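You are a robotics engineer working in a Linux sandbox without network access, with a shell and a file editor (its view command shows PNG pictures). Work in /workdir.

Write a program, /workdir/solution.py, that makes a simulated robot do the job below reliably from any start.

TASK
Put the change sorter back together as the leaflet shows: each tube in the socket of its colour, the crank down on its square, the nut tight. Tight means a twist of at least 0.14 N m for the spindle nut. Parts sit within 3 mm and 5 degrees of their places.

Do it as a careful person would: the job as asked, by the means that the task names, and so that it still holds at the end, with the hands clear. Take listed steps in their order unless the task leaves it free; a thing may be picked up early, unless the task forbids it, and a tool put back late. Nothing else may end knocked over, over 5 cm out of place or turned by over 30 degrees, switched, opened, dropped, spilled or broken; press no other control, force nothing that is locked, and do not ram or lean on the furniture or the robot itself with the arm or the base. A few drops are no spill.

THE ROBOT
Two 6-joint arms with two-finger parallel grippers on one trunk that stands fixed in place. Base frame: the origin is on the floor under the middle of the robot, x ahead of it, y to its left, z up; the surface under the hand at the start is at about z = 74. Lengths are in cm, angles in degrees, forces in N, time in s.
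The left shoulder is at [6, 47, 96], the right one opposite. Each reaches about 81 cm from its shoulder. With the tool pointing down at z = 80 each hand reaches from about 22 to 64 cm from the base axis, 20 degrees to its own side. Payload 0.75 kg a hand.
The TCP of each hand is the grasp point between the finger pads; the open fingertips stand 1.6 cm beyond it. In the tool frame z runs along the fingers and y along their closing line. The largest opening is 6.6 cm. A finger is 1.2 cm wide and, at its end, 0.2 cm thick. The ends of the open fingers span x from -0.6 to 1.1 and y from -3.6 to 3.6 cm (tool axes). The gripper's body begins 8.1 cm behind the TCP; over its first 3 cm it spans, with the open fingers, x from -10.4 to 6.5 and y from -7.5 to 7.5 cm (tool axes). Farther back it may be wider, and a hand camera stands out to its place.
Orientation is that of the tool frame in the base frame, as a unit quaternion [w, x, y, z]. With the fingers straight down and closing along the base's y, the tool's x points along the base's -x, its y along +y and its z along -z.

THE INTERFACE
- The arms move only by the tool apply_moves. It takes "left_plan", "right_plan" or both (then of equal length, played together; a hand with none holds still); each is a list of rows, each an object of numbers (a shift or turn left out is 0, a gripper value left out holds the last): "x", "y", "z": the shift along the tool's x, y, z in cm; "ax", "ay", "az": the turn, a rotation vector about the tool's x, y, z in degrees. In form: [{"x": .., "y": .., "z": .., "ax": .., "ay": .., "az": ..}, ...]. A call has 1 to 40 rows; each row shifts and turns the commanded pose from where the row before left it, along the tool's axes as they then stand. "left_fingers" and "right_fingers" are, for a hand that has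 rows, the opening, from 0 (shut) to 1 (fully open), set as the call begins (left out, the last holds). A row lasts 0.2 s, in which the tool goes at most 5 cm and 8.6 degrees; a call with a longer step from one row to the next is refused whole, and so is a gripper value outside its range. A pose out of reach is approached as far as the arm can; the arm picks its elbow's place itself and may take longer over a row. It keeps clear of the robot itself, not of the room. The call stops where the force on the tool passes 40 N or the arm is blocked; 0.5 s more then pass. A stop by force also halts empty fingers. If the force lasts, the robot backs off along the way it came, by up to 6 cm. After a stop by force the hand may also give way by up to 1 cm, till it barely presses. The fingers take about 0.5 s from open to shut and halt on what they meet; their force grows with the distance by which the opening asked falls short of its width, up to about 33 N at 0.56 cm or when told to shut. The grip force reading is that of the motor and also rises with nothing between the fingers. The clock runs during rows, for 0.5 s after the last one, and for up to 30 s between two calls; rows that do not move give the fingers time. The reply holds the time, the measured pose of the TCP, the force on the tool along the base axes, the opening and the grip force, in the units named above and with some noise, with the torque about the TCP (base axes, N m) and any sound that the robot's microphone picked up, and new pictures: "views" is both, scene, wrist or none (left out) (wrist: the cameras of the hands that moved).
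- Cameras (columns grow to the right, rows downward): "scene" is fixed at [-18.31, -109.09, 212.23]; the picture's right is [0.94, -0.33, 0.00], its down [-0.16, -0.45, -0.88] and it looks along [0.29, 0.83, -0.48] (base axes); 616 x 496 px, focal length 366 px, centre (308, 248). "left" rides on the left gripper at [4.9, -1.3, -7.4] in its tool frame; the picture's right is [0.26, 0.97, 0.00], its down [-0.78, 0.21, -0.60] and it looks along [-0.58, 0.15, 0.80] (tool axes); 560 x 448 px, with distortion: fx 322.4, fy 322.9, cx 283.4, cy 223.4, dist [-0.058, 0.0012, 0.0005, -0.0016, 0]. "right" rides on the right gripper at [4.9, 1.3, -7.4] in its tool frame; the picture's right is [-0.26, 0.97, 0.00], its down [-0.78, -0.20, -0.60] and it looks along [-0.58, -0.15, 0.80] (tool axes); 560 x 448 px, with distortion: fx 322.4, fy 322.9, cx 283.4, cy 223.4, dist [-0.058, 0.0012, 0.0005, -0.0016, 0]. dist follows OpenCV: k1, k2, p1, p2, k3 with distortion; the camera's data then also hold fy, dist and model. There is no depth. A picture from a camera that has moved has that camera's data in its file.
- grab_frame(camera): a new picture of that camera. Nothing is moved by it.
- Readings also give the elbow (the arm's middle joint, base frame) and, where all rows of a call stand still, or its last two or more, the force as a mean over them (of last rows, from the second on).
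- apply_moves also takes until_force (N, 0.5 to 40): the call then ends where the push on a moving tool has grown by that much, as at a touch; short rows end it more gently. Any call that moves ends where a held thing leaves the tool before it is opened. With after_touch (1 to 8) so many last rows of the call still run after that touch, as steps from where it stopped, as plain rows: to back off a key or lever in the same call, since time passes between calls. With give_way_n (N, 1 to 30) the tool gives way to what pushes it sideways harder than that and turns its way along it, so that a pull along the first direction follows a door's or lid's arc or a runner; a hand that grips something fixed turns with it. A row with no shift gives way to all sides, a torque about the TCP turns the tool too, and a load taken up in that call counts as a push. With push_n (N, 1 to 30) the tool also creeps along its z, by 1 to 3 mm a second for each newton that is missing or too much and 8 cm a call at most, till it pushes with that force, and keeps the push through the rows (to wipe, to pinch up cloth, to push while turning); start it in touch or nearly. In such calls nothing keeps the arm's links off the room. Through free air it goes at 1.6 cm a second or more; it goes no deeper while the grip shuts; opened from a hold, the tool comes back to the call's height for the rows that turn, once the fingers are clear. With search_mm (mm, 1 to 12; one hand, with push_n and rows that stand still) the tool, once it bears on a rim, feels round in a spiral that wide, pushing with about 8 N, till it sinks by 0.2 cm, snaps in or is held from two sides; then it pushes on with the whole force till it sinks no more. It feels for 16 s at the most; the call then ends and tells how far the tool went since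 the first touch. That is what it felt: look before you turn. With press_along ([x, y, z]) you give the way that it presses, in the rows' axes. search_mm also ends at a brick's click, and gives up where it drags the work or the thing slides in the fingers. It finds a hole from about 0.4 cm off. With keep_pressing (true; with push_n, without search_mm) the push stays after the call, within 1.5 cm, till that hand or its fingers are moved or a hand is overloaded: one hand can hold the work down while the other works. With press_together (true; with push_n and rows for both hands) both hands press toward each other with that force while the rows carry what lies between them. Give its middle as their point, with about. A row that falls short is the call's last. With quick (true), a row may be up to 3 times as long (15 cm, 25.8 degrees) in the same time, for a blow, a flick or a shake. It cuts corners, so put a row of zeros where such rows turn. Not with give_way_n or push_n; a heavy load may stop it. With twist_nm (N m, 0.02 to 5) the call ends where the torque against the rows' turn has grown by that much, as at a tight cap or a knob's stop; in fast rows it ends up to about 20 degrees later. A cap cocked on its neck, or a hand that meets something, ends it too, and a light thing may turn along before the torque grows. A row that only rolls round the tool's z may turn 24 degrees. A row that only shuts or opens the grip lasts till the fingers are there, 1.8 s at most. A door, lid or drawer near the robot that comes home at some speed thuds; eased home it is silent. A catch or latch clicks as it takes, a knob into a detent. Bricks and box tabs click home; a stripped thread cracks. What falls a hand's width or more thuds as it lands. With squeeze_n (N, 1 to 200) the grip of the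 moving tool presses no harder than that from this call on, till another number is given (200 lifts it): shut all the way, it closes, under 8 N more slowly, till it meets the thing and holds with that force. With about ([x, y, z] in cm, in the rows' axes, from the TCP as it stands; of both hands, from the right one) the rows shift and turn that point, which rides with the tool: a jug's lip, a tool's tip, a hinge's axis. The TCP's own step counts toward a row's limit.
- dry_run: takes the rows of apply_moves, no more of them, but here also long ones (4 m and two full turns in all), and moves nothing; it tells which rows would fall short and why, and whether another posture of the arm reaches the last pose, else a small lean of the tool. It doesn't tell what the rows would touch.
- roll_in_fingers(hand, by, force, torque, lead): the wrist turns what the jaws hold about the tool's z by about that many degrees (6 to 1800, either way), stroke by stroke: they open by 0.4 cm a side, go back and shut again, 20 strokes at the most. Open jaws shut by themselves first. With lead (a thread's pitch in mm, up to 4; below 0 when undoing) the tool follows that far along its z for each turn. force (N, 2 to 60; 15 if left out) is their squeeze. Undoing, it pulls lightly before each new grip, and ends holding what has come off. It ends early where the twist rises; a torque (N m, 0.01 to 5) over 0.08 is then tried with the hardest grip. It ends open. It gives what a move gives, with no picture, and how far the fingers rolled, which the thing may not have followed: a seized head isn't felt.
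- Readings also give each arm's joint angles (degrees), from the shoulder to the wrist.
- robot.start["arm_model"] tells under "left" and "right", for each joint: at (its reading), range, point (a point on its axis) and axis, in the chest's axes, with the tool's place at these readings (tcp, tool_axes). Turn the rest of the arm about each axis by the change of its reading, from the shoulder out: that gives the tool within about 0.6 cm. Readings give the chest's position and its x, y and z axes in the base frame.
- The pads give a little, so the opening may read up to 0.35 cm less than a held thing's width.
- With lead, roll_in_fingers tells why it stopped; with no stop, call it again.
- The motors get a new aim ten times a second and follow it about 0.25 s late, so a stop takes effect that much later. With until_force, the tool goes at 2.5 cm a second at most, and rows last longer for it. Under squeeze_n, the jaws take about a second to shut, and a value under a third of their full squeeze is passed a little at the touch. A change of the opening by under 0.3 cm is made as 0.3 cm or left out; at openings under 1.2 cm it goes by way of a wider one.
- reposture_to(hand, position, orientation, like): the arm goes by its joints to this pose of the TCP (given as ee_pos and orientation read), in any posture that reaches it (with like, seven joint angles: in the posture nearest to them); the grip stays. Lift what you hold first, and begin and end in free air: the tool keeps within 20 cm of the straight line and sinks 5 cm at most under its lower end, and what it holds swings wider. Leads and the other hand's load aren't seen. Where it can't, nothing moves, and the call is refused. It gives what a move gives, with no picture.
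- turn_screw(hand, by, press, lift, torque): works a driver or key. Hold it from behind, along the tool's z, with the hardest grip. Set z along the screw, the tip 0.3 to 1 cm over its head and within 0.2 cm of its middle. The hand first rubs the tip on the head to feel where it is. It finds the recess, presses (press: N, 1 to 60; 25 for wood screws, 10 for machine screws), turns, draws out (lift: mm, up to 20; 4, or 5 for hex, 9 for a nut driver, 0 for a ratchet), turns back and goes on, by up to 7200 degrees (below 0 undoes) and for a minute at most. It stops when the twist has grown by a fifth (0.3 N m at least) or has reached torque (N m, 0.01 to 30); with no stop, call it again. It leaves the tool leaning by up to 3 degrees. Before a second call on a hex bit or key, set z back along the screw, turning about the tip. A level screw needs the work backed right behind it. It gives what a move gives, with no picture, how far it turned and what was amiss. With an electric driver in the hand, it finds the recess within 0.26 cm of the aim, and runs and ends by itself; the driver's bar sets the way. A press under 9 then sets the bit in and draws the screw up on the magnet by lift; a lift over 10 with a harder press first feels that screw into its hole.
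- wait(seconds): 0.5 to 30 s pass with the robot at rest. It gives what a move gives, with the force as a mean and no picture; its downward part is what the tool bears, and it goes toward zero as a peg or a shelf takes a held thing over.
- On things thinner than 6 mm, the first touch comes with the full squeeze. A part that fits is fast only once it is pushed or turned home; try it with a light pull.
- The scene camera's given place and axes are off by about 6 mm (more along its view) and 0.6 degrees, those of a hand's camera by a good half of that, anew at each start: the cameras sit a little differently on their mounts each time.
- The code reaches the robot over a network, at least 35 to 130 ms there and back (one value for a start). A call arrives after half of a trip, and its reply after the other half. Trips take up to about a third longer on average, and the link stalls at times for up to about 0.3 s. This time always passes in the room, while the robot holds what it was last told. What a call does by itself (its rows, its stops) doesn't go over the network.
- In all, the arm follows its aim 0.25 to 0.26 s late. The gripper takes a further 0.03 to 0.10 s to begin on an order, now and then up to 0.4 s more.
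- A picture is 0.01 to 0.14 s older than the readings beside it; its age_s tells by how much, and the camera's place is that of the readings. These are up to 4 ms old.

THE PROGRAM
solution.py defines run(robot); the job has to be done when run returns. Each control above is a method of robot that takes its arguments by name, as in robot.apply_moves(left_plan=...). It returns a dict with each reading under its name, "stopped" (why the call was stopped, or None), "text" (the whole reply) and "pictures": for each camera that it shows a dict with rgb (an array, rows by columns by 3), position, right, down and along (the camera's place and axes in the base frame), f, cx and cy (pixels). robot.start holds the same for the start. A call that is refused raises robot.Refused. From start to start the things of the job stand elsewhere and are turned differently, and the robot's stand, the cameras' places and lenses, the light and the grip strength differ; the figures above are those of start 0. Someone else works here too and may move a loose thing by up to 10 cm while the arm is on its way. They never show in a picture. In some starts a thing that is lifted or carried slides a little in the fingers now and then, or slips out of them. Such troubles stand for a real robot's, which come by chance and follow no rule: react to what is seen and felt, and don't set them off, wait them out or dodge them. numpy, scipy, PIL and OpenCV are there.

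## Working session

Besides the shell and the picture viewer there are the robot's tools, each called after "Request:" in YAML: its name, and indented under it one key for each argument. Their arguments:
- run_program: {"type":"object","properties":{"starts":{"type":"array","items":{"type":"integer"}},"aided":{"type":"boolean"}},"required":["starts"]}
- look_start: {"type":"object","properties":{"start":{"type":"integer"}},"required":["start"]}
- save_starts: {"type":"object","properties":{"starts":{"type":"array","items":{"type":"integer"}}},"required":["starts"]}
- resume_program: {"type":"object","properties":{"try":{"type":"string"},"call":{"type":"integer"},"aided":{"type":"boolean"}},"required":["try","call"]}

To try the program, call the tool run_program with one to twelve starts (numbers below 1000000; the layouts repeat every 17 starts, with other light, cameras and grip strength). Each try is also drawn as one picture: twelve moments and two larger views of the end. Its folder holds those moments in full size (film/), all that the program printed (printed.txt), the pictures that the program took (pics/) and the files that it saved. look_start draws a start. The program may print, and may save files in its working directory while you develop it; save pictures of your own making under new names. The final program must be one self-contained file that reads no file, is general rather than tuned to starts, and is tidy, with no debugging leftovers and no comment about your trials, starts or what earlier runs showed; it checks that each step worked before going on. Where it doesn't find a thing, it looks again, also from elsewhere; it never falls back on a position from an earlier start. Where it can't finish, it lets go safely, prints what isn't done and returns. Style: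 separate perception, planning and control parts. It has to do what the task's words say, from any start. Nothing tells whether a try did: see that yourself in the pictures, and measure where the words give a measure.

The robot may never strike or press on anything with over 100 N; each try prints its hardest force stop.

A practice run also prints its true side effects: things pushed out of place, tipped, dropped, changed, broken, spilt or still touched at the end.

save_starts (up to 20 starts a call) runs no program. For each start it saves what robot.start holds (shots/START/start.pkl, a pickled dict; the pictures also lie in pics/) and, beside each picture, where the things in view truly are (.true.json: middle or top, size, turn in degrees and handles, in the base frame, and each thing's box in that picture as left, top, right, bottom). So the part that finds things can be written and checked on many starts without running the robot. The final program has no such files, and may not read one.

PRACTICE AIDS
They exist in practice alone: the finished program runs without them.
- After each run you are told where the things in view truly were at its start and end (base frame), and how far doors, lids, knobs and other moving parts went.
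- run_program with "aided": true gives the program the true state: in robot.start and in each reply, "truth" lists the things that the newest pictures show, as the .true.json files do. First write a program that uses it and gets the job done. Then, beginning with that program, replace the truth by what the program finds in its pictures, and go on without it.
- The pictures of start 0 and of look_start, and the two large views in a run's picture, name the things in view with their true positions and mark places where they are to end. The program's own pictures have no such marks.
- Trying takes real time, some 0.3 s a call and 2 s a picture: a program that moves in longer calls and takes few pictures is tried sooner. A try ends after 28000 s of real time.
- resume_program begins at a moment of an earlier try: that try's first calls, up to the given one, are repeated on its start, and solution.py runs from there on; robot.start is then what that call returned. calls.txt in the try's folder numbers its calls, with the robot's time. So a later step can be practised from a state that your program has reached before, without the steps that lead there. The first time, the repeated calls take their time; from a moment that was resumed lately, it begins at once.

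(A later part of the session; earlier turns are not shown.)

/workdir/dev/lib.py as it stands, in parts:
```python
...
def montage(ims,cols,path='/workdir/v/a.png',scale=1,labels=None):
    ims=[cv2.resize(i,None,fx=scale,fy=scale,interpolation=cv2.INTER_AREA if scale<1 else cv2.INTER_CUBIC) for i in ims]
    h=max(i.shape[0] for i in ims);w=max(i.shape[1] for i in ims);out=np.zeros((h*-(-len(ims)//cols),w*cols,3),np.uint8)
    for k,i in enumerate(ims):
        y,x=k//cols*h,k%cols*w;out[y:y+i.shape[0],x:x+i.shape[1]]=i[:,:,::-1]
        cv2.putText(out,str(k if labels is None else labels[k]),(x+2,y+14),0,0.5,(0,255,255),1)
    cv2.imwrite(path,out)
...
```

```bash
cd /workdir; ls tries | tail -30
```

```text
run 039: crank play +-4.5..5.3 deg -> Centring step added; rec.pkl files >40MB were lost in a restart
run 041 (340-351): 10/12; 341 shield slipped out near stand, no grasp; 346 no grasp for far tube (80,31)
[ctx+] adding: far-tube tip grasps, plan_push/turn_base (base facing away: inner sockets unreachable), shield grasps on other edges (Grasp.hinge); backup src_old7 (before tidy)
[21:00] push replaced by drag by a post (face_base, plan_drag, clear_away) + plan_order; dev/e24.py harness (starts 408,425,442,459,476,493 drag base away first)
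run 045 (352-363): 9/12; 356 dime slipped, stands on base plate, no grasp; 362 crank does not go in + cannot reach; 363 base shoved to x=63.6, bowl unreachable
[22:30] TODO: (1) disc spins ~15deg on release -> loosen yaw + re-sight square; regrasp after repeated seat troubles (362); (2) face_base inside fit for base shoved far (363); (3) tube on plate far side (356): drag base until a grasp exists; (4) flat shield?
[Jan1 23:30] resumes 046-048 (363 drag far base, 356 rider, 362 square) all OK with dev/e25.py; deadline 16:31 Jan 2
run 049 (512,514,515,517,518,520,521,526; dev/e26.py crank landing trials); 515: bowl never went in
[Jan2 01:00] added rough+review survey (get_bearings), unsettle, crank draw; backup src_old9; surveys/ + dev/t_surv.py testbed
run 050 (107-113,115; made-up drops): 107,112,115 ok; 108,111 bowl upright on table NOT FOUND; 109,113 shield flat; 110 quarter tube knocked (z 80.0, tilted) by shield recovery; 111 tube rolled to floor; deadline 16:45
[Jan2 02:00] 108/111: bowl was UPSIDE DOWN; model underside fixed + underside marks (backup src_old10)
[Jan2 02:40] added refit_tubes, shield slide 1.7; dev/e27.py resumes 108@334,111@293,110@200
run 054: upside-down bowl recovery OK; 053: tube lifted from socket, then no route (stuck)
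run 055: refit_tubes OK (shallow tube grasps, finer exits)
run 056 (364-375): 370,373,374,375 cut off (cause?), others look ok
056: cut-offs = OOM (12 ran in parallel, 4 GB) -> reduce peak memory
[Jan2 05:35] 376 fixes in (is_borne, hints, askew, held cover); backup src_old12; run 058 = first FINAL build (388-399)
run 058 (388-399, FINAL build): 12/12 printed success, side effects none; verify 390, 392 pics
058 verified 12/12 (dev/final_058.py = that build; restore it if later work is unfinished). 059 = dev build 398 + 400-411
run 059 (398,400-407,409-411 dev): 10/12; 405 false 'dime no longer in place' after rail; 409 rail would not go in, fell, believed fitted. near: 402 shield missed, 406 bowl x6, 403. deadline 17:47
[Jan2 07:30] 409: rail moved ~5 cm along its length between looks 195 and 197; backup src_old13 = final_058
[Jan2 07:50] added find_slid, shunning, tip opening, refit guard; resumes 409/402/406/405 next
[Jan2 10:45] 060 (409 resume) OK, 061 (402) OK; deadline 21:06
062 (406), 063 (405) OK; next batch 064 = 412-423 dev
run 064 (412-423 dev): 12/12 by truth
[21:25] date past 21:06 after API wait; solution.py = FINAL build (dev/final_065.py); run 065 = 424,426,427,428
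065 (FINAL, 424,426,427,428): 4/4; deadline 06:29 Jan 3
dev/e28.py = plain logging driver; 066 = 429-440 dev
[Jan3 03:50] 071 FINAL 10/12 (461 shield flat, 462 crank upside down); backup src_old15 = final_071; trying crank pitch righting + shield flip-and-catch
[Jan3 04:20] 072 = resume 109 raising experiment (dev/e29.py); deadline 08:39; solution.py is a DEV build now
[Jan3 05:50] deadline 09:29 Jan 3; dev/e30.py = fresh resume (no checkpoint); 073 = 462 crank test
[Jan3 06:45] 075 crank fix OK; 076 raising (src/h_raising.py, dev/e31.py) failed twice; 182 min left at 06:41
[Jan3 07:15] raising abandoned (kept in src_raising); final = final_071 + crank righting + colour sliverls: cannot access 'tries': No such file or directory
```

Request:
run_program:
  starts: [467,468,469,470,471,472,473,474,475,477,478,479]

```text
start 467: the program ran to its end; ended at 1212 s after 508 calls; force stops 0; side effects: none; picture: runs/077_start467/film.png
truly, at the start (base frame, cm): change sorter base middle [56.6, -4.2, 83.5], turned -112.0 degrees; dime tube middle [42.5, 19.1, 77.7], turned -168.0 degrees; penny tube middle [50.3, 36.9, 77.7], turned 16.0 degrees; nickel tube middle [33.1, 23.4, 77.7], turned 123.0 degrees; quarter tube middle [61.1, 25.5, 77.7], turned -97.0 degrees; front shield middle [68.1, 18.1, 78.2], turned -95.0 degrees; coin rail middle [36.6, 1.6, 74.8], turned -72.0 degrees; hopper bowl middle [58.9, -37.9, 75.9], turned 150.0 degrees; pocket disc middle [37.9, -35.8, 76.7], turned -169.0 degrees; hand crank middle [34.7, -17.3, 75.6], turned 97.0 degrees; spindle nut middle [40.3, -25.9, 74.7], turned -167.0 degrees
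truly, at the end (base frame, cm): change sorter base middle [56.5, -4.5, 83.5], turned -114.0 degrees; dime tube middle [54.0, 2.8, 79.7], turned -42.0 degrees; penny tube middle [52.6, -0.5, 79.7], turned 83.0 degrees; nickel tube middle [51.1, -3.8, 79.7], turned -5.0 degrees; quarter tube middle [49.4, -7.4, 79.7], turned -110.0 degrees; front shield middle [49.3, -1.3, 79.8], turned -114.0 degrees; coin rail middle [50.9, -1.9, 84.6], turned -114.0 degrees; hopper bowl middle [57.7, -5.0, 87.7], turned -114.0 degrees; pocket disc middle [58.1, -5.1, 89.0], turned -54.0 degrees; hand crank middle [57.4, -5.5, 92.5], turned -144.0 degrees
While fitting the shield: the fingers missed the shield.
The change sorter is together and its nut is tight.

start 468: the program ran to its end; ended at 1124 s after 450 calls; force stops 0; side effects: none; picture: runs/077_start468/film.png
truly, at the start (base frame, cm): change sorter base middle [49.1, 1.9, 83.5], turned -45.0 degrees; dime tube middle [61.8, 18.6, 77.7], turned -48.0 degrees; penny tube middle [30.7, 13.4, 77.7], turned -175.0 degrees; nickel tube middle [28.1, 18.5, 77.7], turned -120.0 degrees; quarter tube middle [28.8, 5.7, 77.7], turned -121.0 degrees; front shield middle [55.1, 28.2, 78.2], turned -90.0 degrees; coin rail middle [42.9, 25.3, 74.8], turned 126.0 degrees; hopper bowl middle [52.7, -21.0, 75.9], turned -103.0 degrees; pocket disc middle [51.5, -46.1, 76.7], turned 33.0 degrees; hand crank middle [39.6, -24.7, 75.6], turned -86.0 degrees; spindle nut middle [50.3, -32.4, 74.7], turned -156.0 degrees; shield stand middle [55.2, 28.2, 75.1], turned -90.0 degrees; leaflet middle [79.4, -18.7, 87.3], turned -100.0 degrees
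truly, at the end (base frame, cm): change sorter base middle [49.0, 1.9, 83.5], turned -46.0 degrees; dime tube middle [41.3, 2.3, 79.7], turned -52.0 degrees; penny tube middle [43.8, -0.4, 79.7], turned 175.0 degrees; nickel tube middle [46.4, -3.0, 79.7], turned 159.0 degrees; front shield middle [43.4, -3.6, 79.8], turned -46.0 degrees; coin rail middle [44.6, -2.3, 84.6], turned -46.0 degrees; hopper bowl middle [49.9, 2.7, 87.7], turned -46.0 degrees; pocket disc middle [50.2, 3.0, 89.0], turned 151.0 degrees; hand crank middle [50.5, 3.8, 92.5], turned 61.0 degrees; spindle nut middle [50.2, 3.1, 92.5], turned -3.0 degrees
While fitting the rail: the rail is not where it was.
The change sorter is together and its nut is tight.

start 469: the program ran to its end; ended at 477 s after 210 calls; force stops 0; side effects: none; picture: runs/077_start469/film.png
truly, at the start (base frame, cm): change sorter base middle [50.5, -0.3, 83.5], turned -86.0 degrees; dime tube middle [35.7, 6.1, 77.7], turned 157.0 degrees; penny tube middle [40.9, -16.3, 77.7], turned 82.0 degrees; nickel tube middle [37.0, 10.9, 77.7], turned 72.0 degrees; quarter tube middle [35.5, 22.6, 77.7], turned 106.0 degrees; front shield middle [54.2, 21.3, 78.2], turned -84.0 degrees; coin rail middle [44.7, 22.3, 74.8], turned 84.0 degrees; hopper bowl middle [53.1, -21.0, 75.9], turned -76.0 degrees; pocket disc middle [56.4, -36.2, 76.7], turned -63.0 degrees; hand crank middle [39.8, -37.4, 75.6], turned 79.0 degrees; spindle nut middle [33.4, -12.3, 74.7], turned -180.0 degrees; shield stand middle [54.4, 21.4, 75.1], turned -84.0 degrees
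truly, at the end (base frame, cm): change sorter base middle [50.5, -0.3, 83.5], turned -86.0 degrees; nickel tube middle [45.4, -2.3, 79.7], turned 14.0 degrees; front shield middle [42.6, -0.7, 79.8], turned -86.0 degrees; coin rail middle [44.7, 22.3, 74.8], turned 84.0 degrees; hopper bowl middle [53.1, -21.0, 75.9], turned -76.0 degrees; pocket disc middle [56.4, -36.2, 76.7], turned -63.0 degrees; hand crank middle [39.8, -37.4, 75.6], turned 79.0 degrees
While fitting the rail: there was no grasp for it.
While fitting the rail: there was no grasp for it.
While fitting the rail: there was no grasp for it.
While fitting the rail: there was no grasp for it.
While fitting the rail: there was no grasp for it.
While fitting the rail: there was no grasp for it.
While fitting the rail: there was no grasp for it.
While fitting the rail: there was no grasp for it.
While fitting the rail: there was no grasp for it.
While fitting the rail: there was no grasp for it.
While fitting the rail: there was no grasp for it.
While fitting the rail: there was no grasp for it.
While fitting the rail: there was no grasp for it.
While fitting the rail: there was no grasp for it.
While fitting the rail: there was no grasp for it.
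While fitting the rail: there was no grasp for it.
Stopped: the rail could not be fitted.
Not done: rail, bowl, disc, crank, nut.

start 470: the program ran to its end; ended at 1318 s after 550 calls; force stops 0; side effects: none; picture: runs/077_start470/film.png
truly, at the start (base frame, cm): change sorter base middle [53.7, 2.8, 83.5], turned -105.0 degrees; dime tube middle [38.2, 28.2, 77.7], turned 53.0 degrees; penny tube middle [36.2, 3.9, 77.7], turned -118.0 degrees; nickel tube middle [40.2, 20.7, 77.7], turned 72.0 degrees; quarter tube middle [43.3, 32.7, 77.7], turned -23.0 degrees; front shield middle [72.1, 24.3, 78.2], turned -110.0 degrees; coin rail middle [50.3, 25.4, 74.8], turned -93.0 degrees; hopper bowl middle [52.0, -24.5, 75.9], turned -8.0 degrees; pocket disc middle [58.2, -42.8, 76.7], turned 4.0 degrees; hand crank middle [36.4, -14.0, 75.6], turned 17.0 degrees; spindle nut middle [48.0, -35.7, 74.7], turned 126.0 degrees
truly, at the end (base frame, cm): change sorter base middle [53.8, 2.5, 83.5], turned -106.0 degrees; dime tube middle [50.3, 9.4, 79.7], turned -147.0 degrees; penny tube middle [49.3, 5.9, 79.7], turned -91.0 degrees; nickel tube middle [48.3, 2.3, 79.7], turned -47.0 degrees; quarter tube middle [47.2, -1.4, 79.7], turned -154.0 degrees; front shield middle [46.2, 4.7, 79.8], turned -106.0 degrees; coin rail middle [48.0, 4.1, 84.6], turned -106.0 degrees; hopper bowl middle [55.1, 2.1, 87.7], turned -105.0 degrees; pocket disc middle [55.4, 2.1, 89.0], turned -29.0 degrees; hand crank middle [55.8, 2.9, 92.5], turned 61.0 degrees
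While fitting the disc: the right arm was stopped (stopped in row 5 (right hand): the held thing left the tool; the commanded pose is now the measured one).
The change sorter is together and its nut is tight.

start 471: the program ran to its end; ended at 1230 s after 500 calls; force stops 0; side effects: none; picture: runs/077_start471/film.png
truly, at the start (base frame, cm): change sorter base middle [54.9, 11.9, 83.5], turned -112.0 degrees; dime tube middle [33.5, 39.8, 77.7], turned 34.0 degrees; penny tube middle [35.9, 25.6, 77.7], turned -10.0 degrees; nickel tube middle [35.4, 30.7, 77.7], turned -52.0 degrees; quarter tube middle [37.8, 15.4, 77.7], turned -177.0 degrees; front shield middle [66.5, 37.0, 78.2], turned -115.0 degrees; coin rail middle [46.0, 40.0, 74.8], turned -115.0 degrees; hopper bowl middle [51.0, -14.8, 75.9], turned -81.0 degrees; pocket disc middle [50.3, -30.0, 76.7], turned -46.0 degrees; hand crank middle [38.7, -12.4, 75.6], turned 101.0 degrees; spindle nut middle [45.4, -4.5, 74.7], turned -94.0 degrees; shield stand middle [66.6, 37.0, 75.1], turned -115.0 degrees
truly, at the end (base frame, cm): change sorter base middle [54.9, 11.9, 83.5], turned -112.0 degrees; dime tube middle [52.1, 19.1, 79.7], turned 82.0 degrees; penny tube middle [50.7, 15.8, 79.7], turned 115.0 degrees; nickel tube middle [49.4, 12.3, 79.7], turned 12.0 degrees; quarter tube middle [47.8, 8.7, 79.7], turned 131.0 degrees; front shield middle [47.5, 14.9, 79.8], turned 68.0 degrees; coin rail middle [49.3, 14.2, 84.6], turned -112.0 degrees; hopper bowl middle [56.0, 11.5, 87.7], turned -111.0 degrees; pocket disc middle [56.5, 11.2, 89.0], turned -128.0 degrees; hand crank middle [55.9, 11.7, 92.5], turned 143.0 degrees; spindle nut middle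 [56.5, 11.3, 92.5], turned -48.0 degrees
While fitting the bowl: the left arm was stopped (stopped in row 6 (left hand): the held thing left the tool; the commanded pose is now the measured one).
The change sorter is together and its nut is tight.

start 472: the program ran to its end; ended at 1249 s after 496 calls; force stops 0; side effects: none; picture: runs/077_start472/film.png
truly, at the start (base frame, cm): change sorter base middle [45.2, 4.8, 83.5], turned -84.0 degrees; dime tube middle [48.9, 19.3, 77.7], turned 114.0 degrees; penny tube middle [37.9, 32.2, 77.7], turned -122.0 degrees; nickel tube middle [33.1, 33.1, 77.7], turned 17.0 degrees; quarter tube middle [59.1, 5.8, 77.7], turned -90.0 degrees; front shield middle [56.9, 29.9, 78.2], turned -103.0 degrees; coin rail middle [46.7, 31.9, 74.8], turned -98.0 degrees; hopper bowl middle [52.4, -20.2, 75.9], turned 89.0 degrees; pocket disc middle [37.2, -36.8, 76.7], turned 68.0 degrees; hand crank middle [30.5, 17.4, 75.6], turned 102.0 degrees; spindle nut middle [40.6, -15.2, 74.7], turned 87.0 degrees; shield stand middle [57.0, 29.9, 75.1], turned -103.0 degrees
truly, at the end (base frame, cm): change sorter base middle [45.2, 4.8, 83.5], turned -84.0 degrees; dime tube middle [39.3, 9.7, 79.7], turned 60.0 degrees; penny tube middle [39.8, 6.2, 79.7], turned 156.0 degrees; nickel tube middle [40.1, 2.6, 79.7], turned 149.0 degrees; quarter tube middle [40.6, -1.4, 79.7], turned -83.0 degrees; front shield middle [37.3, 4.0, 79.8], turned -84.0 degrees; coin rail middle [39.1, 4.1, 84.6], turned -84.0 degrees; hopper bowl middle [46.5, 4.9, 87.7], turned -84.0 degrees; pocket disc middle [46.8, 5.0, 89.0], turned -145.0 degrees; hand crank middle [46.3, 5.6, 92.5], turned 126.0 degrees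; spindle nut middle [46.9, 5.0, 92.5], turned 94.0 degrees
The change sorter is together and its nut is tight.

start 473: the program ran to its end; ended at 1239 s after 523 calls; force stops 0; side effects: none; picture: runs/077_start473/film.png
truly, at the start (base frame, cm): change sorter base middle [54.9, -3.0, 83.5], turned -95.0 degrees; dime tube middle [53.3, 44.3, 77.7], turned -83.0 degrees; penny tube middle [35.7, 40.5, 77.7], turned 107.0 degrees; nickel tube middle [39.1, 9.3, 77.7], turned -42.0 degrees; quarter tube middle [32.2, 13.0, 77.7], turned -52.0 degrees; front shield middle [63.4, 17.5, 78.2], turned -97.0 degrees; coin rail middle [46.2, 24.9, 74.8], turned -69.0 degrees; hopper bowl middle [47.2, -24.5, 75.9], turned -38.0 degrees; pocket disc middle [59.6, -40.9, 76.7], turned -95.0 degrees; hand crank middle [43.3, -43.1, 75.6], turned -43.0 degrees; spindle nut middle [38.5, -6.6, 74.7], turned -63.0 degrees; shield stand middle [63.5, 17.4, 75.1], turned -97.0 degrees
truly, at the end (base frame, cm): change sorter base middle [54.9, -3.1, 83.5], turned -96.0 degrees; dime tube middle [50.2, 3.1, 79.7], turned -115.0 degrees; penny tube middle [49.8, -0.5, 79.7], turned -109.0 degrees; nickel tube middle [49.4, -4.1, 79.7], turned 27.0 degrees; quarter tube middle [49.0, -8.1, 79.7], turned -31.0 degrees; front shield middle [47.0, -2.3, 79.8], turned -96.0 degrees; coin rail middle [48.8, -2.4, 84.6], turned -96.0 degrees; hopper bowl middle [56.2, -3.1, 87.7], turned -97.0 degrees; pocket disc middle [56.6, -3.2, 89.0], turned -124.0 degrees; hand crank middle [56.1, -3.8, 92.5], turned -124.0 degrees
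While fitting the rail: the rail is not where it was.
While fitting the rail: the rail is not where it was.
The change sorter is together and its nut is tight.

start 474: the program ran to its end; ended at 1269 s after 482 calls; force stops 0; side effects: none; picture: runs/077_start474/film.png
truly, at the start (base frame, cm): change sorter base middle [50.8, 4.2, 83.5], turned -86.0 degrees; dime tube middle [28.9, 33.2, 77.7], turned 101.0 degrees; penny tube middle [30.3, 27.6, 77.7], turned -73.0 degrees; nickel tube middle [34.2, 43.1, 77.7], turned 43.0 degrees; quarter tube middle [52.4, 32.5, 77.7], turned 154.0 degrees; front shield middle [60.7, 32.6, 78.2], turned -80.0 degrees; coin rail middle [44.2, 30.2, 74.8], turned -87.0 degrees; hopper bowl middle [60.8, -14.8, 75.9], turned 75.0 degrees; pocket disc middle [40.0, -14.5, 76.7], turned -26.0 degrees; hand crank middle [30.5, 3.3, 75.6], turned -89.0 degrees; spindle nut middle [38.3, -36.1, 74.7], turned -60.0 degrees; shield stand middle [60.8, 32.6, 75.1], turned -80.0 degrees
truly, at the end (base frame, cm): change sorter base middle [50.9, 4.4, 83.5], turned -85.0 degrees; dime tube middle [45.2, 9.5, 79.7], turned -84.0 degrees; penny tube middle [45.5, 6.0, 79.7], turned -141.0 degrees; nickel tube middle [45.8, 2.2, 79.7], turned -143.0 degrees; quarter tube middle [46.0, -1.6, 79.7], turned 54.0 degrees; front shield middle [43.1, 3.8, 79.8], turned -85.0 degrees; coin rail middle [44.7, 4.0, 84.6], turned -85.0 degrees; hopper bowl middle [52.1, 4.5, 87.7], turned -85.0 degrees; pocket disc middle [52.6, 4.6, 89.0], turned -26.0 degrees; hand crank middle [53.5, 4.2, 92.5], turned -26.0 degrees; spindle nut middle [52.6, 4.5, 92.5], turned 120.0 degrees
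While fitting the rail: the left arm was stopped (stopped in row 6 (left hand): the held thing left the tool; the commanded pose is now the measured one).
While fitting the bowl: the bowl is not where it was.
The change sorter is together and its nut is tight.

start 475: the program ran to its end; ended at 1166 s after 481 calls; force stops 0; side effects: none; picture: runs/077_start475/film.png
truly, at the start (base frame, cm): change sorter base middle [52.0, 4.5, 83.5], turned 173.0 degrees; dime tube middle [60.0, 20.9, 77.7], turned 7.0 degrees; penny tube middle [53.0, 22.3, 77.7], turned -159.0 degrees; nickel tube middle [35.2, 17.9, 77.7], turned -147.0 degrees; quarter tube middle [31.1, 11.4, 77.7], turned 56.0 degrees; front shield middle [50.7, 35.2, 78.2], turned -108.0 degrees; coin rail middle [39.6, 37.8, 74.8], turned -83.0 degrees; hopper bowl middle [54.7, -14.1, 75.9], turned -102.0 degrees; pocket disc middle [60.9, -35.8, 76.7], turned 93.0 degrees; hand crank middle [36.3, -21.0, 75.6], turned -51.0 degrees; spindle nut middle [48.2, -29.4, 74.7], turned 129.0 degrees; shield stand middle [50.8, 35.1, 75.1], turned -108.0 degrees
truly, at the end (base frame, cm): change sorter base middle [52.0, 4.5, 83.5], turned 173.0 degrees; dime tube middle [58.2, 9.1, 79.7], turned -26.0 degrees; penny tube middle [54.7, 9.5, 79.7], turned 89.0 degrees; nickel tube middle [51.0, 10.0, 79.7], turned -127.0 degrees; quarter tube middle [47.2, 10.5, 79.7], turned 158.0 degrees; front shield middle [52.9, 12.4, 79.8], turned 173.0 degrees; coin rail middle [52.8, 10.5, 84.6], turned 173.0 degrees; hopper bowl middle [51.8, 3.2, 87.7], turned 174.0 degrees; pocket disc middle [51.7, 2.7, 89.0], turned -150.0 degrees; hand crank middle [50.9, 2.3, 92.5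], turned -149.0 degrees; spindle nut middle [51.8, 2.8, 92.5], turned -117.0 degrees; shield stand middle [50.9, 35.1, 75.1], turned -108.0 degrees
While fitting the disc: the disc is not where it was.
While fitting the disc: the disc is not where it was.
The change sorter is together and its nut is tight.

start 477: the program ran to its end; ended at 1502 s after 589 calls; force stops 0; side effects: none; picture: runs/077_start477/film.png
truly, at the start (base frame, cm): change sorter base middle [54.0, -0.4, 83.5], turned -6.0 degrees; dime tube middle [38.5, 35.0, 77.7], turned 16.0 degrees; penny tube middle [46.9, 41.6, 77.7], turned 174.0 degrees; nickel tube middle [51.2, 19.9, 77.7], turned -97.0 degrees; quarter tube middle [33.8, 2.6, 77.7], turned -138.0 degrees; front shield middle [69.4, 20.8, 78.2], turned -74.0 degrees; coin rail middle [36.2, 16.2, 74.8], turned -180.0 degrees; hopper bowl middle [52.9, -22.4, 75.9], turned -163.0 degrees; pocket disc middle [51.7, -44.9, 76.7], turned 21.0 degrees; hand crank middle [32.3, -17.6, 75.6], turned -24.0 degrees; spindle nut middle [41.3, -15.3, 74.7], turned 109.0 degrees
truly, at the end (base frame, cm): change sorter base middle [54.0, -0.3, 83.5], turned -6.0 degrees; dime tube middle [47.9, -5.0, 79.7], turned 7.0 degrees; penny tube middle [51.5, -5.4, 79.7], turned 67.0 degrees; front shield middle [53.1, -8.2, 79.8], turned -6.0 degrees; coin rail middle [53.4, -6.4, 84.6], turned -6.0 degrees; hopper bowl middle [54.1, 1.0, 87.7], turned -7.0 degrees; pocket disc middle [54.1, 1.4, 89.0], turned -36.0 degrees; hand crank middle [53.7, 0.7, 92.5], turned -125.0 degrees; spindle nut middle [54.2, 1.4, 92.5], turned 152.0 degrees
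While fitting the bowl: the right arm was stopped (stopped in row 7 (right hand): the held thing left the tool; the commanded pose is now the measured one).
The change sorter is together and its nut is tight.

start 478: the program ran to its end; ended at 1030 s after 424 calls; force stops 0; side effects: none; picture: runs/077_start478/film.png
truly, at the start (base frame, cm): change sorter base middle [40.4, -5.1, 83.5], turned -173.0 degrees; dime tube middle [30.9, 28.4, 77.7], turned -133.0 degrees; penny tube middle [48.9, 8.5, 77.7], turned 119.0 degrees; nickel tube middle [21.4, 16.9, 77.7], turned -89.0 degrees; quarter tube middle [37.5, 10.4, 77.7], turned -168.0 degrees; front shield middle [53.0, 22.7, 78.2], turned -108.0 degrees; coin rail middle [40.3, 32.5, 74.8], turned 92.0 degrees; hopper bowl middle [49.4, -24.8, 75.9], turned -86.0 degrees; pocket disc middle [33.8, -40.5, 76.7], turned -114.0 degrees; hand crank middle [26.9, -22.4, 75.6], turned -13.0 degrees; spindle nut middle [58.4, -40.4, 74.7], turned -163.0 degrees; shield stand middle [53.1, 22.7, 75.1], turned -108.0 degrees; leaflet middle [74.5, -20.9, 87.3], turned -90.0 degrees
truly, at the end (base frame, cm): change sorter base middle [40.4, -5.1, 83.5], turned -173.0 degrees; dime tube middle [45.3, 0.8, 79.7], turned 22.0 degrees; penny tube middle [41.7, 0.4, 79.7], turned 82.0 degrees; nickel tube middle [38.1, -0.1, 79.7], turned -35.0 degrees; quarter tube middle [34.2, -0.5, 79.7], turned -102.0 degrees; front shield middle [39.6, 2.7, 79.8], turned 7.0 degrees; coin rail middle [39.6, 1.0, 84.6], turned -173.0 degrees; hopper bowl middle [40.5, -6.4, 87.7], turned -174.0 degrees; pocket disc middle [40.5, -6.8, 89.0], turned 142.0 degrees; hand crank middle [40.0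, -7.4, 92.5], turned -129.0 degrees; spindle nut middle [40.6, -6.8, 92.5], turned -52.0 degrees
While fitting the nut: the right arm was stopped (stopped in row 7 (right hand): the held thing left the tool; the commanded pose is now the measured one).
The change sorter is together and its nut is tight.

start 479: the program ran to its end; ended at 1308 s after 540 calls; force stops 0; side effects: none; picture: runs/077_start479/film.png
truly, at the start (base frame, cm): change sorter base middle [52.5, 6.2, 83.5], turned -96.0 degrees; dime tube middle [39.3, 18.9, 77.7], turned 33.0 degrees; penny tube middle [34.3, 28.5, 77.7], turned 148.0 degrees; nickel tube middle [29.4, 38.4, 77.7], turned -18.0 degrees; quarter tube middle [32.7, 4.0, 77.7], turned -27.0 degrees; front shield middle [58.9, 29.8, 78.2], turned -99.0 degrees; coin rail middle [47.0, 34.2, 74.8], turned 89.0 degrees; hopper bowl middle [49.1, -18.2, 75.9], turned -143.0 degrees; pocket disc middle [55.4, -35.3, 76.7], turned 17.0 degrees; hand crank middle [30.8, 16.1, 75.6], turned 111.0 degrees; spindle nut middle [35.9, -22.6, 74.7], turned -17.0 degrees; shield stand middle [59.0, 29.8, 75.1], turned -99.0 degrees
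truly, at the end (base frame, cm): change sorter base middle [52.5, 6.2, 83.5], turned -95.0 degrees; dime tube middle [47.8, 12.3, 79.7], turned -67.0 degrees; penny tube middle [47.4, 8.8, 79.7], turned 52.0 degrees; nickel tube middle [47.0, 5.0, 79.7], turned -156.0 degrees; quarter tube middle [46.7, 1.1, 79.7], turned -17.0 degrees; front shield middle [44.6, 7.1, 79.8], turned -95.0 degrees; coin rail middle [46.4, 6.8, 84.6], turned -95.0 degrees; hopper bowl middle [53.8, 6.0, 87.7], turned -96.0 degrees; pocket disc middle [54.3, 6.0, 89.0], turned 129.0 degrees; hand crank middle [53.8, 6.7, 92.5], turned 131.0 degrees; spindle nut middle [54.2, 6.1, 92.5], turned -80.0 degrees
While fitting the disc: the right arm was stopped (stopped in row 5 (right hand): the held thing left the tool; the commanded pose is now the measured one).
While fitting the disc: the disc is not where it was.
While fitting the crank: the left arm was stopped (stopped in row 4 (left hand): the held thing left the tool; the commanded pose is now the measured one).
While fitting the crank: the left hand cannot reach far enough.
While fitting the crank: the left hand cannot reach far enough.
The change sorter is together and its nut is tight.
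```

```bash
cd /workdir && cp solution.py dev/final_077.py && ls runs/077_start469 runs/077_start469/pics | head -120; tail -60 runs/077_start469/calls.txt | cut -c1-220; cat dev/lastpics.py
```

```text
runs/077_start469:
calls.txt
film
film.png
pics
printed.txt
solution.py

runs/077_start469/pics:
000_left.json
000_left.png
000_right.json
000_right.png
000_scene.json
000_scene.png
003_left.json
003_left.png
003_right.json
003_right.png
007_left.json
007_left.png
010_left.json
010_left.png
013_left.json
013_left.png
017_right.json
017_right.png
020_right.json
020_right.png
022_right.json
022_right.png
026_left.json
026_left.png
028_left.json
028_left.png
035_left.json
035_left.png
039_left.json
039_left.png
039_right.json
039_right.png
042_left.json
042_left.png
042_right.json
042_right.png
047_left.json
047_left.png
047_right.json
047_right.png
052_left.json
052_left.png
052_right.json
052_right.png
055_left.json
055_left.png
057_left.json
057_left.png
064_left.json
064_left.png
070_left.json
070_left.png
070_right.json
070_right.png
073_left.json
073_left.png
073_right.json
073_right.png
077_left.json
077_left.png
077_right.json
077_right.png
082_left.json
082_left.png
082_right.json
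082_right.png
086_left.json
086_left.png
088_left.json
088_left.png
095_left.json
095_left.png
099_left.json
099_left.png
099_right.json
099_right.png
101_left.json
101_left.png
101_right.json
101_right.png
106_left.json
106_left.png
106_right.json
106_right.png
111_left.json
111_left.png
111_right.json
111_right.png
115_right.json
115_right.png
117_right.json
117_right.png
122_right.json
122_right.png
126_left.json
126_left.png
126_right.json
126_right.png
128_left.json
128_left.png
128_right.json
128_right.png
133_left.json
133_left.png
133_right.json
133_right.png
137_left.json
137_left.png
137_right.json
137_right.png
140_left.json
151 389.4 s apply_moves
152 390.1 s apply_moves
153 391.3 s apply_moves
154 392.1 s apply_moves
155 395.2 s apply_moves
156 396.0 s apply_moves
157 397.3 s apply_moves
158 398.0 s apply_moves
159 401.7 s apply_moves
160 402.4 s apply_moves
161 403.7 s apply_moves
162 404.5 s apply_moves
163 408.1 s apply_moves
164 408.9 s apply_moves
165 410.1 s apply_moves
166 410.9 s apply_moves
167 414.0 s apply_moves
168 414.8 s apply_moves
169 416.1 s apply_moves
170 416.9 s apply_moves
171 419.6 s apply_moves
172 420.4 s apply_moves
173 421.5 s apply_moves
174 422.3 s apply_moves
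175 425.4 s apply_moves
176 426.1 s apply_moves
177 427.4 s apply_moves
178 428.2 s apply_moves
179 431.9 s apply_moves
180 432.6 s apply_moves
181 433.8 s apply_moves
182 434.6 s apply_moves
183 437.5 s apply_moves
184 438.3 s apply_moves
185 439.5 s apply_moves
186 440.4 s apply_moves
187 443.1 s apply_moves
188 443.9 s apply_moves
189 445.1 s apply_moves
190 445.9 s apply_moves
191 448.8 s apply_moves
192 449.5 s apply_moves
193 450.7 s apply_moves
194 451.5 s apply_moves
195 454.2 s apply_moves
196 454.9 s apply_moves
197 456.2 s apply_moves
198 457.0 s apply_moves
199 459.6 s apply_moves
200 460.4 s apply_moves
201 461.6 s apply_moves
202 462.4 s apply_moves
203 465.6 s apply_moves
204 466.4 s apply_moves
205 467.7 s apply_moves
206 468.5 s apply_moves
207 469.2 s apply_moves
208 470.0 s apply_moves
209 475.2 s apply_moves
210 476.9 s apply_moves
from lib import *
ims=[];lab=[]
for run in sys.argv[1:]:
    fs=sorted(f for f in glob.glob('/workdir/runs/%s/pics/*.png'%run) if 'scene' not in f)
    fs=sorted(fs,key=lambda f:int(os.path.basename(f).split('_')[0]))[-2:]
    for f in fs: ims.append(cv2.imread(f)[:,:,::-1]);lab.append(run[-3:]+' '+os.path.basename(f))
montage(ims,4 if len(ims)>6 else 2,labels=lab,scale=0.85 if len(ims)>6 else 1.2)
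```

View /workdir/runs/077_start469/film.png

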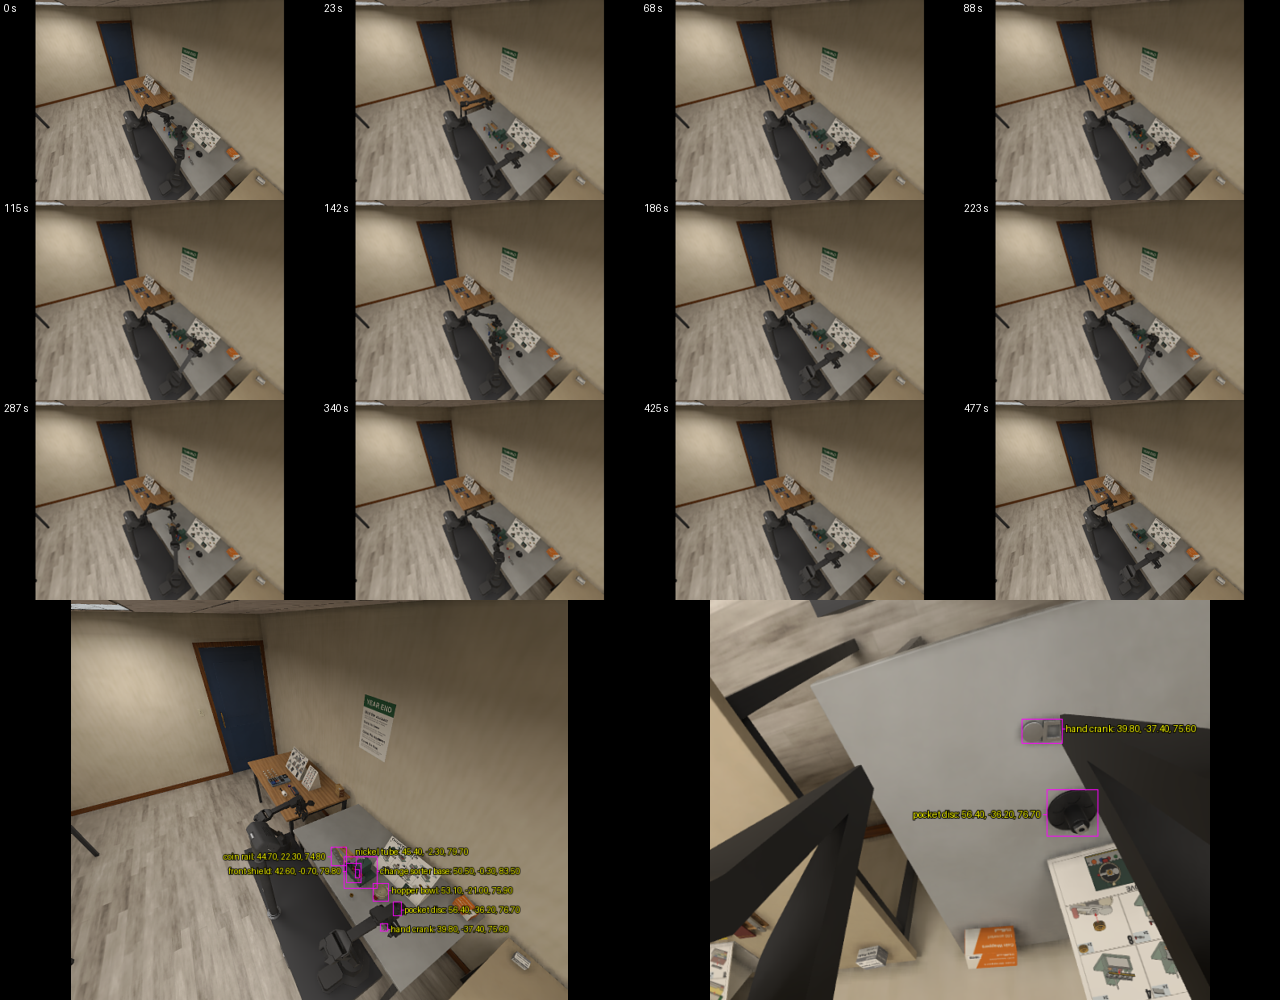

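```bash
cd /workdir && ls runs/077_start469/pics | grep png | tail -30 | tr '\n' ' '; cat > dev/somepics.py <<'EOF'
from lib import *
run=sys.argv[1]
ims=[];lab=[]
for n in sys.argv[2:]:
    ims.append(cv2.imread('/workdir/runs/%s/pics/%s.png'%(run,n))[:,:,::-1]);lab.append(n)
montage(ims,3,labels=lab,scale=0.95)
EOF
grep -n "no grasp" solution.py; cat dev/lib.py | head -70
```

```text
152_left.png 152_right.png 154_left.png 154_right.png 159_left.png 159_right.png 161_left.png 161_right.png 163_left.png 163_right.png 168_left.png 168_right.png 171_left.png 174_left.png 176_left.png 181_left.png 185_left.png 189_left.png 194_left.png 198_left.png 202_left.png 206_left.png 211_left.png 215_left.png 219_left.png 223_left.png 228_left.png 232_left.png 236_left.png 240_left.png 2884:        """Looks again at a part that offers no grasp and, if it lies on the base, moves the base for it."""
2939:                        raise Trouble('there was no grasp for it')
"""dev: loads the src modules into one namespace"""
import os;os.environ['OMP_NUM_THREADS']=os.environ['OPENBLAS_NUM_THREADS']='1'
import glob,sys,time,pickle
sys.path.insert(0,'/workdir/dev')
for _f in sorted(glob.glob('/workdir/src/*.py')): exec(compile(open(_f).read(),_f,'exec'))
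np.set_printoptions(precision=2,suppress=True,linewidth=200)
TRUE={'change sorter base':'base','front shield':'shield','coin rail':'rail','hopper bowl':'bowl','pocket disc':'disc','hand crank':'crank','spindle nut':'nut','shield stand':'stand'}
def true_poses(things):
    out={}
    for t in things:
        n=TRUE.get(t['name'],t['name']);T=shift(*t['centre'][:2],t['foot_top_z'][0])@turn('z',t['yaw'])
        out[n]=T@{'bowl':shift(y=0.45),'crank':shift(x=-0.88)}.get(n,shift())
    if 'shield' in out and 'stand' not in out: out['stand']=out['shield']@shift(z=-.4)
    return out
def layout(s):
    import json
    return true_poses([t for c in ('scene','left','right') for t in json.load(open(f'/workdir/shots/{s%17}/pics/000_{c}.true.json'))['things']])
def records(run):
    d=run if os.path.isdir(str(run)) else glob.glob('/workdir/runs/%s*'%run)[0]
    out=[]
    with open(d+'/rec.pkl','rb') as f:
        while True:
            try: x=pickle.load(f)
            except (EOFError,pickle.UnpicklingError): break
            if x[0]!='note' and x[2].get('pictures'):
                for v in x[2]['pictures'].values(): v['rgb']=cv2.imdecode(v['rgb'],1)
            out.append(x)
    return out
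def montage(ims,cols,path='/workdir/v/a.png',scale=1,labels=None):
    ims=[cv2.resize(i,None,fx=scale,fy=scale,interpolation=cv2.INTER_AREA if scale<1 else cv2.INTER_CUBIC) for i in ims]
    h=max(i.shape[0] for i in ims);w=max(i.shape[1] for i in ims);out=np.zeros((h*-(-len(ims)//cols),w*cols,3),np.uint8)
    for k,i in enumerate(ims):
        y,x=k//cols*h,k%cols*w;out[y:y+i.shape[0],x:x+i.shape[1]]=i[:,:,::-1]
        cv2.putText(out,str(k if labels is None else labels[k]),(x+2,y+14),0,0.5,(0,255,255),1)
    cv2.imwrite(path,out)
def views(run):
    """(hand, reply) of each wrist picture"""
    return [(h,x[2]) for x in records(run) if x[0]!='note' and x[2].get('pictures') for h in x[2]['pictures'] if h!='scene']
def overlay(pic,items,scale=2):
    im=np.clip(pic.image*135,0,255).astype(np.uint8);im=cv2.resize(im,None,fx=scale,fy=scale,interpolation=cv2.INTER_CUBIC)
    for k,(sh,T) in enumerate(items):
        t=trace(sh,T,pic,[x for j,x in enumerate(items) if j!=k])
        for p,w in zip(t.pixels,t.weights): cv2.circle(im,tuple(np.round(((p+0.5)*scale-0.5)*16).astype(int)),10,(255,255,0) if w>.5 else (255,0,255),-1,cv2.LINE_AA,4)
    return im
def overlay_world(world,pic,scale=2): return overlay(pic,[(PARTS[n].shape,world.pose(n,pic.hand+' camera')) for n in world.parts()],scale)
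def plot(series,w=560,h=300,title=''):
    """series: list of (x,y,colour)"""
    X=np.concatenate([s[0] for s in series]);Y=np.concatenate([s[1] for s in series]);im=np.full((h,w,3),255,np.uint8)
    x0,x1,y0,y1=X.min(),X.max()+1e-9,Y.min(),Y.max()+1e-9
    for x,y,c in series:
        P=np.c_[(np.array(x)-x0)/(x1-x0)*(w-20)+10,h-10-(np.array(y)-y0)/(y1-y0)*(h-30)].astype(np.int32)
        cv2.polylines(im,[P],False,c,1)
        for p in P: cv2.circle(im,tuple(map(int,p)),2,c,-1)
    cv2.putText(im,'%s x %.2f..%.2f y %.2f..%.2f'%(title,x0,x1,y0,y1),(30,14),0,.45,(0,0,0),1);return im
def load_job(run,n=None):
    """job as it was after the look at call n (or the last), and that look's pictures"""
    R=records(run);G={'Workbench':type('W',(),{'look':0}),'np':np}
    looks=[(i,x[2]) for i,x in enumerate(R) if x[0]=='note' and x[1]=='look' and (n is None or x[2]['n']<=n)];i,L=looks[-1]
    src=open('/workdir/dev/rec.py').read();src=src[src.index('def _restore'):src.index('def checkpoint')];exec(src,globals())
    reply=[x for x in R[:i] if x[0]=='apply_moves'][-1][2]
    class Rb: start=reply
    j=_restore(Rb,L['state']);pics=[j.bench.vision.develop(h,reply['pictures'][h]) for h in HANDS if h in reply['pictures']];j.bench.pictures=pics
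    return j,pics
def note(*a): print(*[np.r_[x[:3],np.degrees(x[3:])] if isinstance(x,np.ndarray) and x.shape==(6,) else x for x in a])
def checkpoint(*a): pass
```

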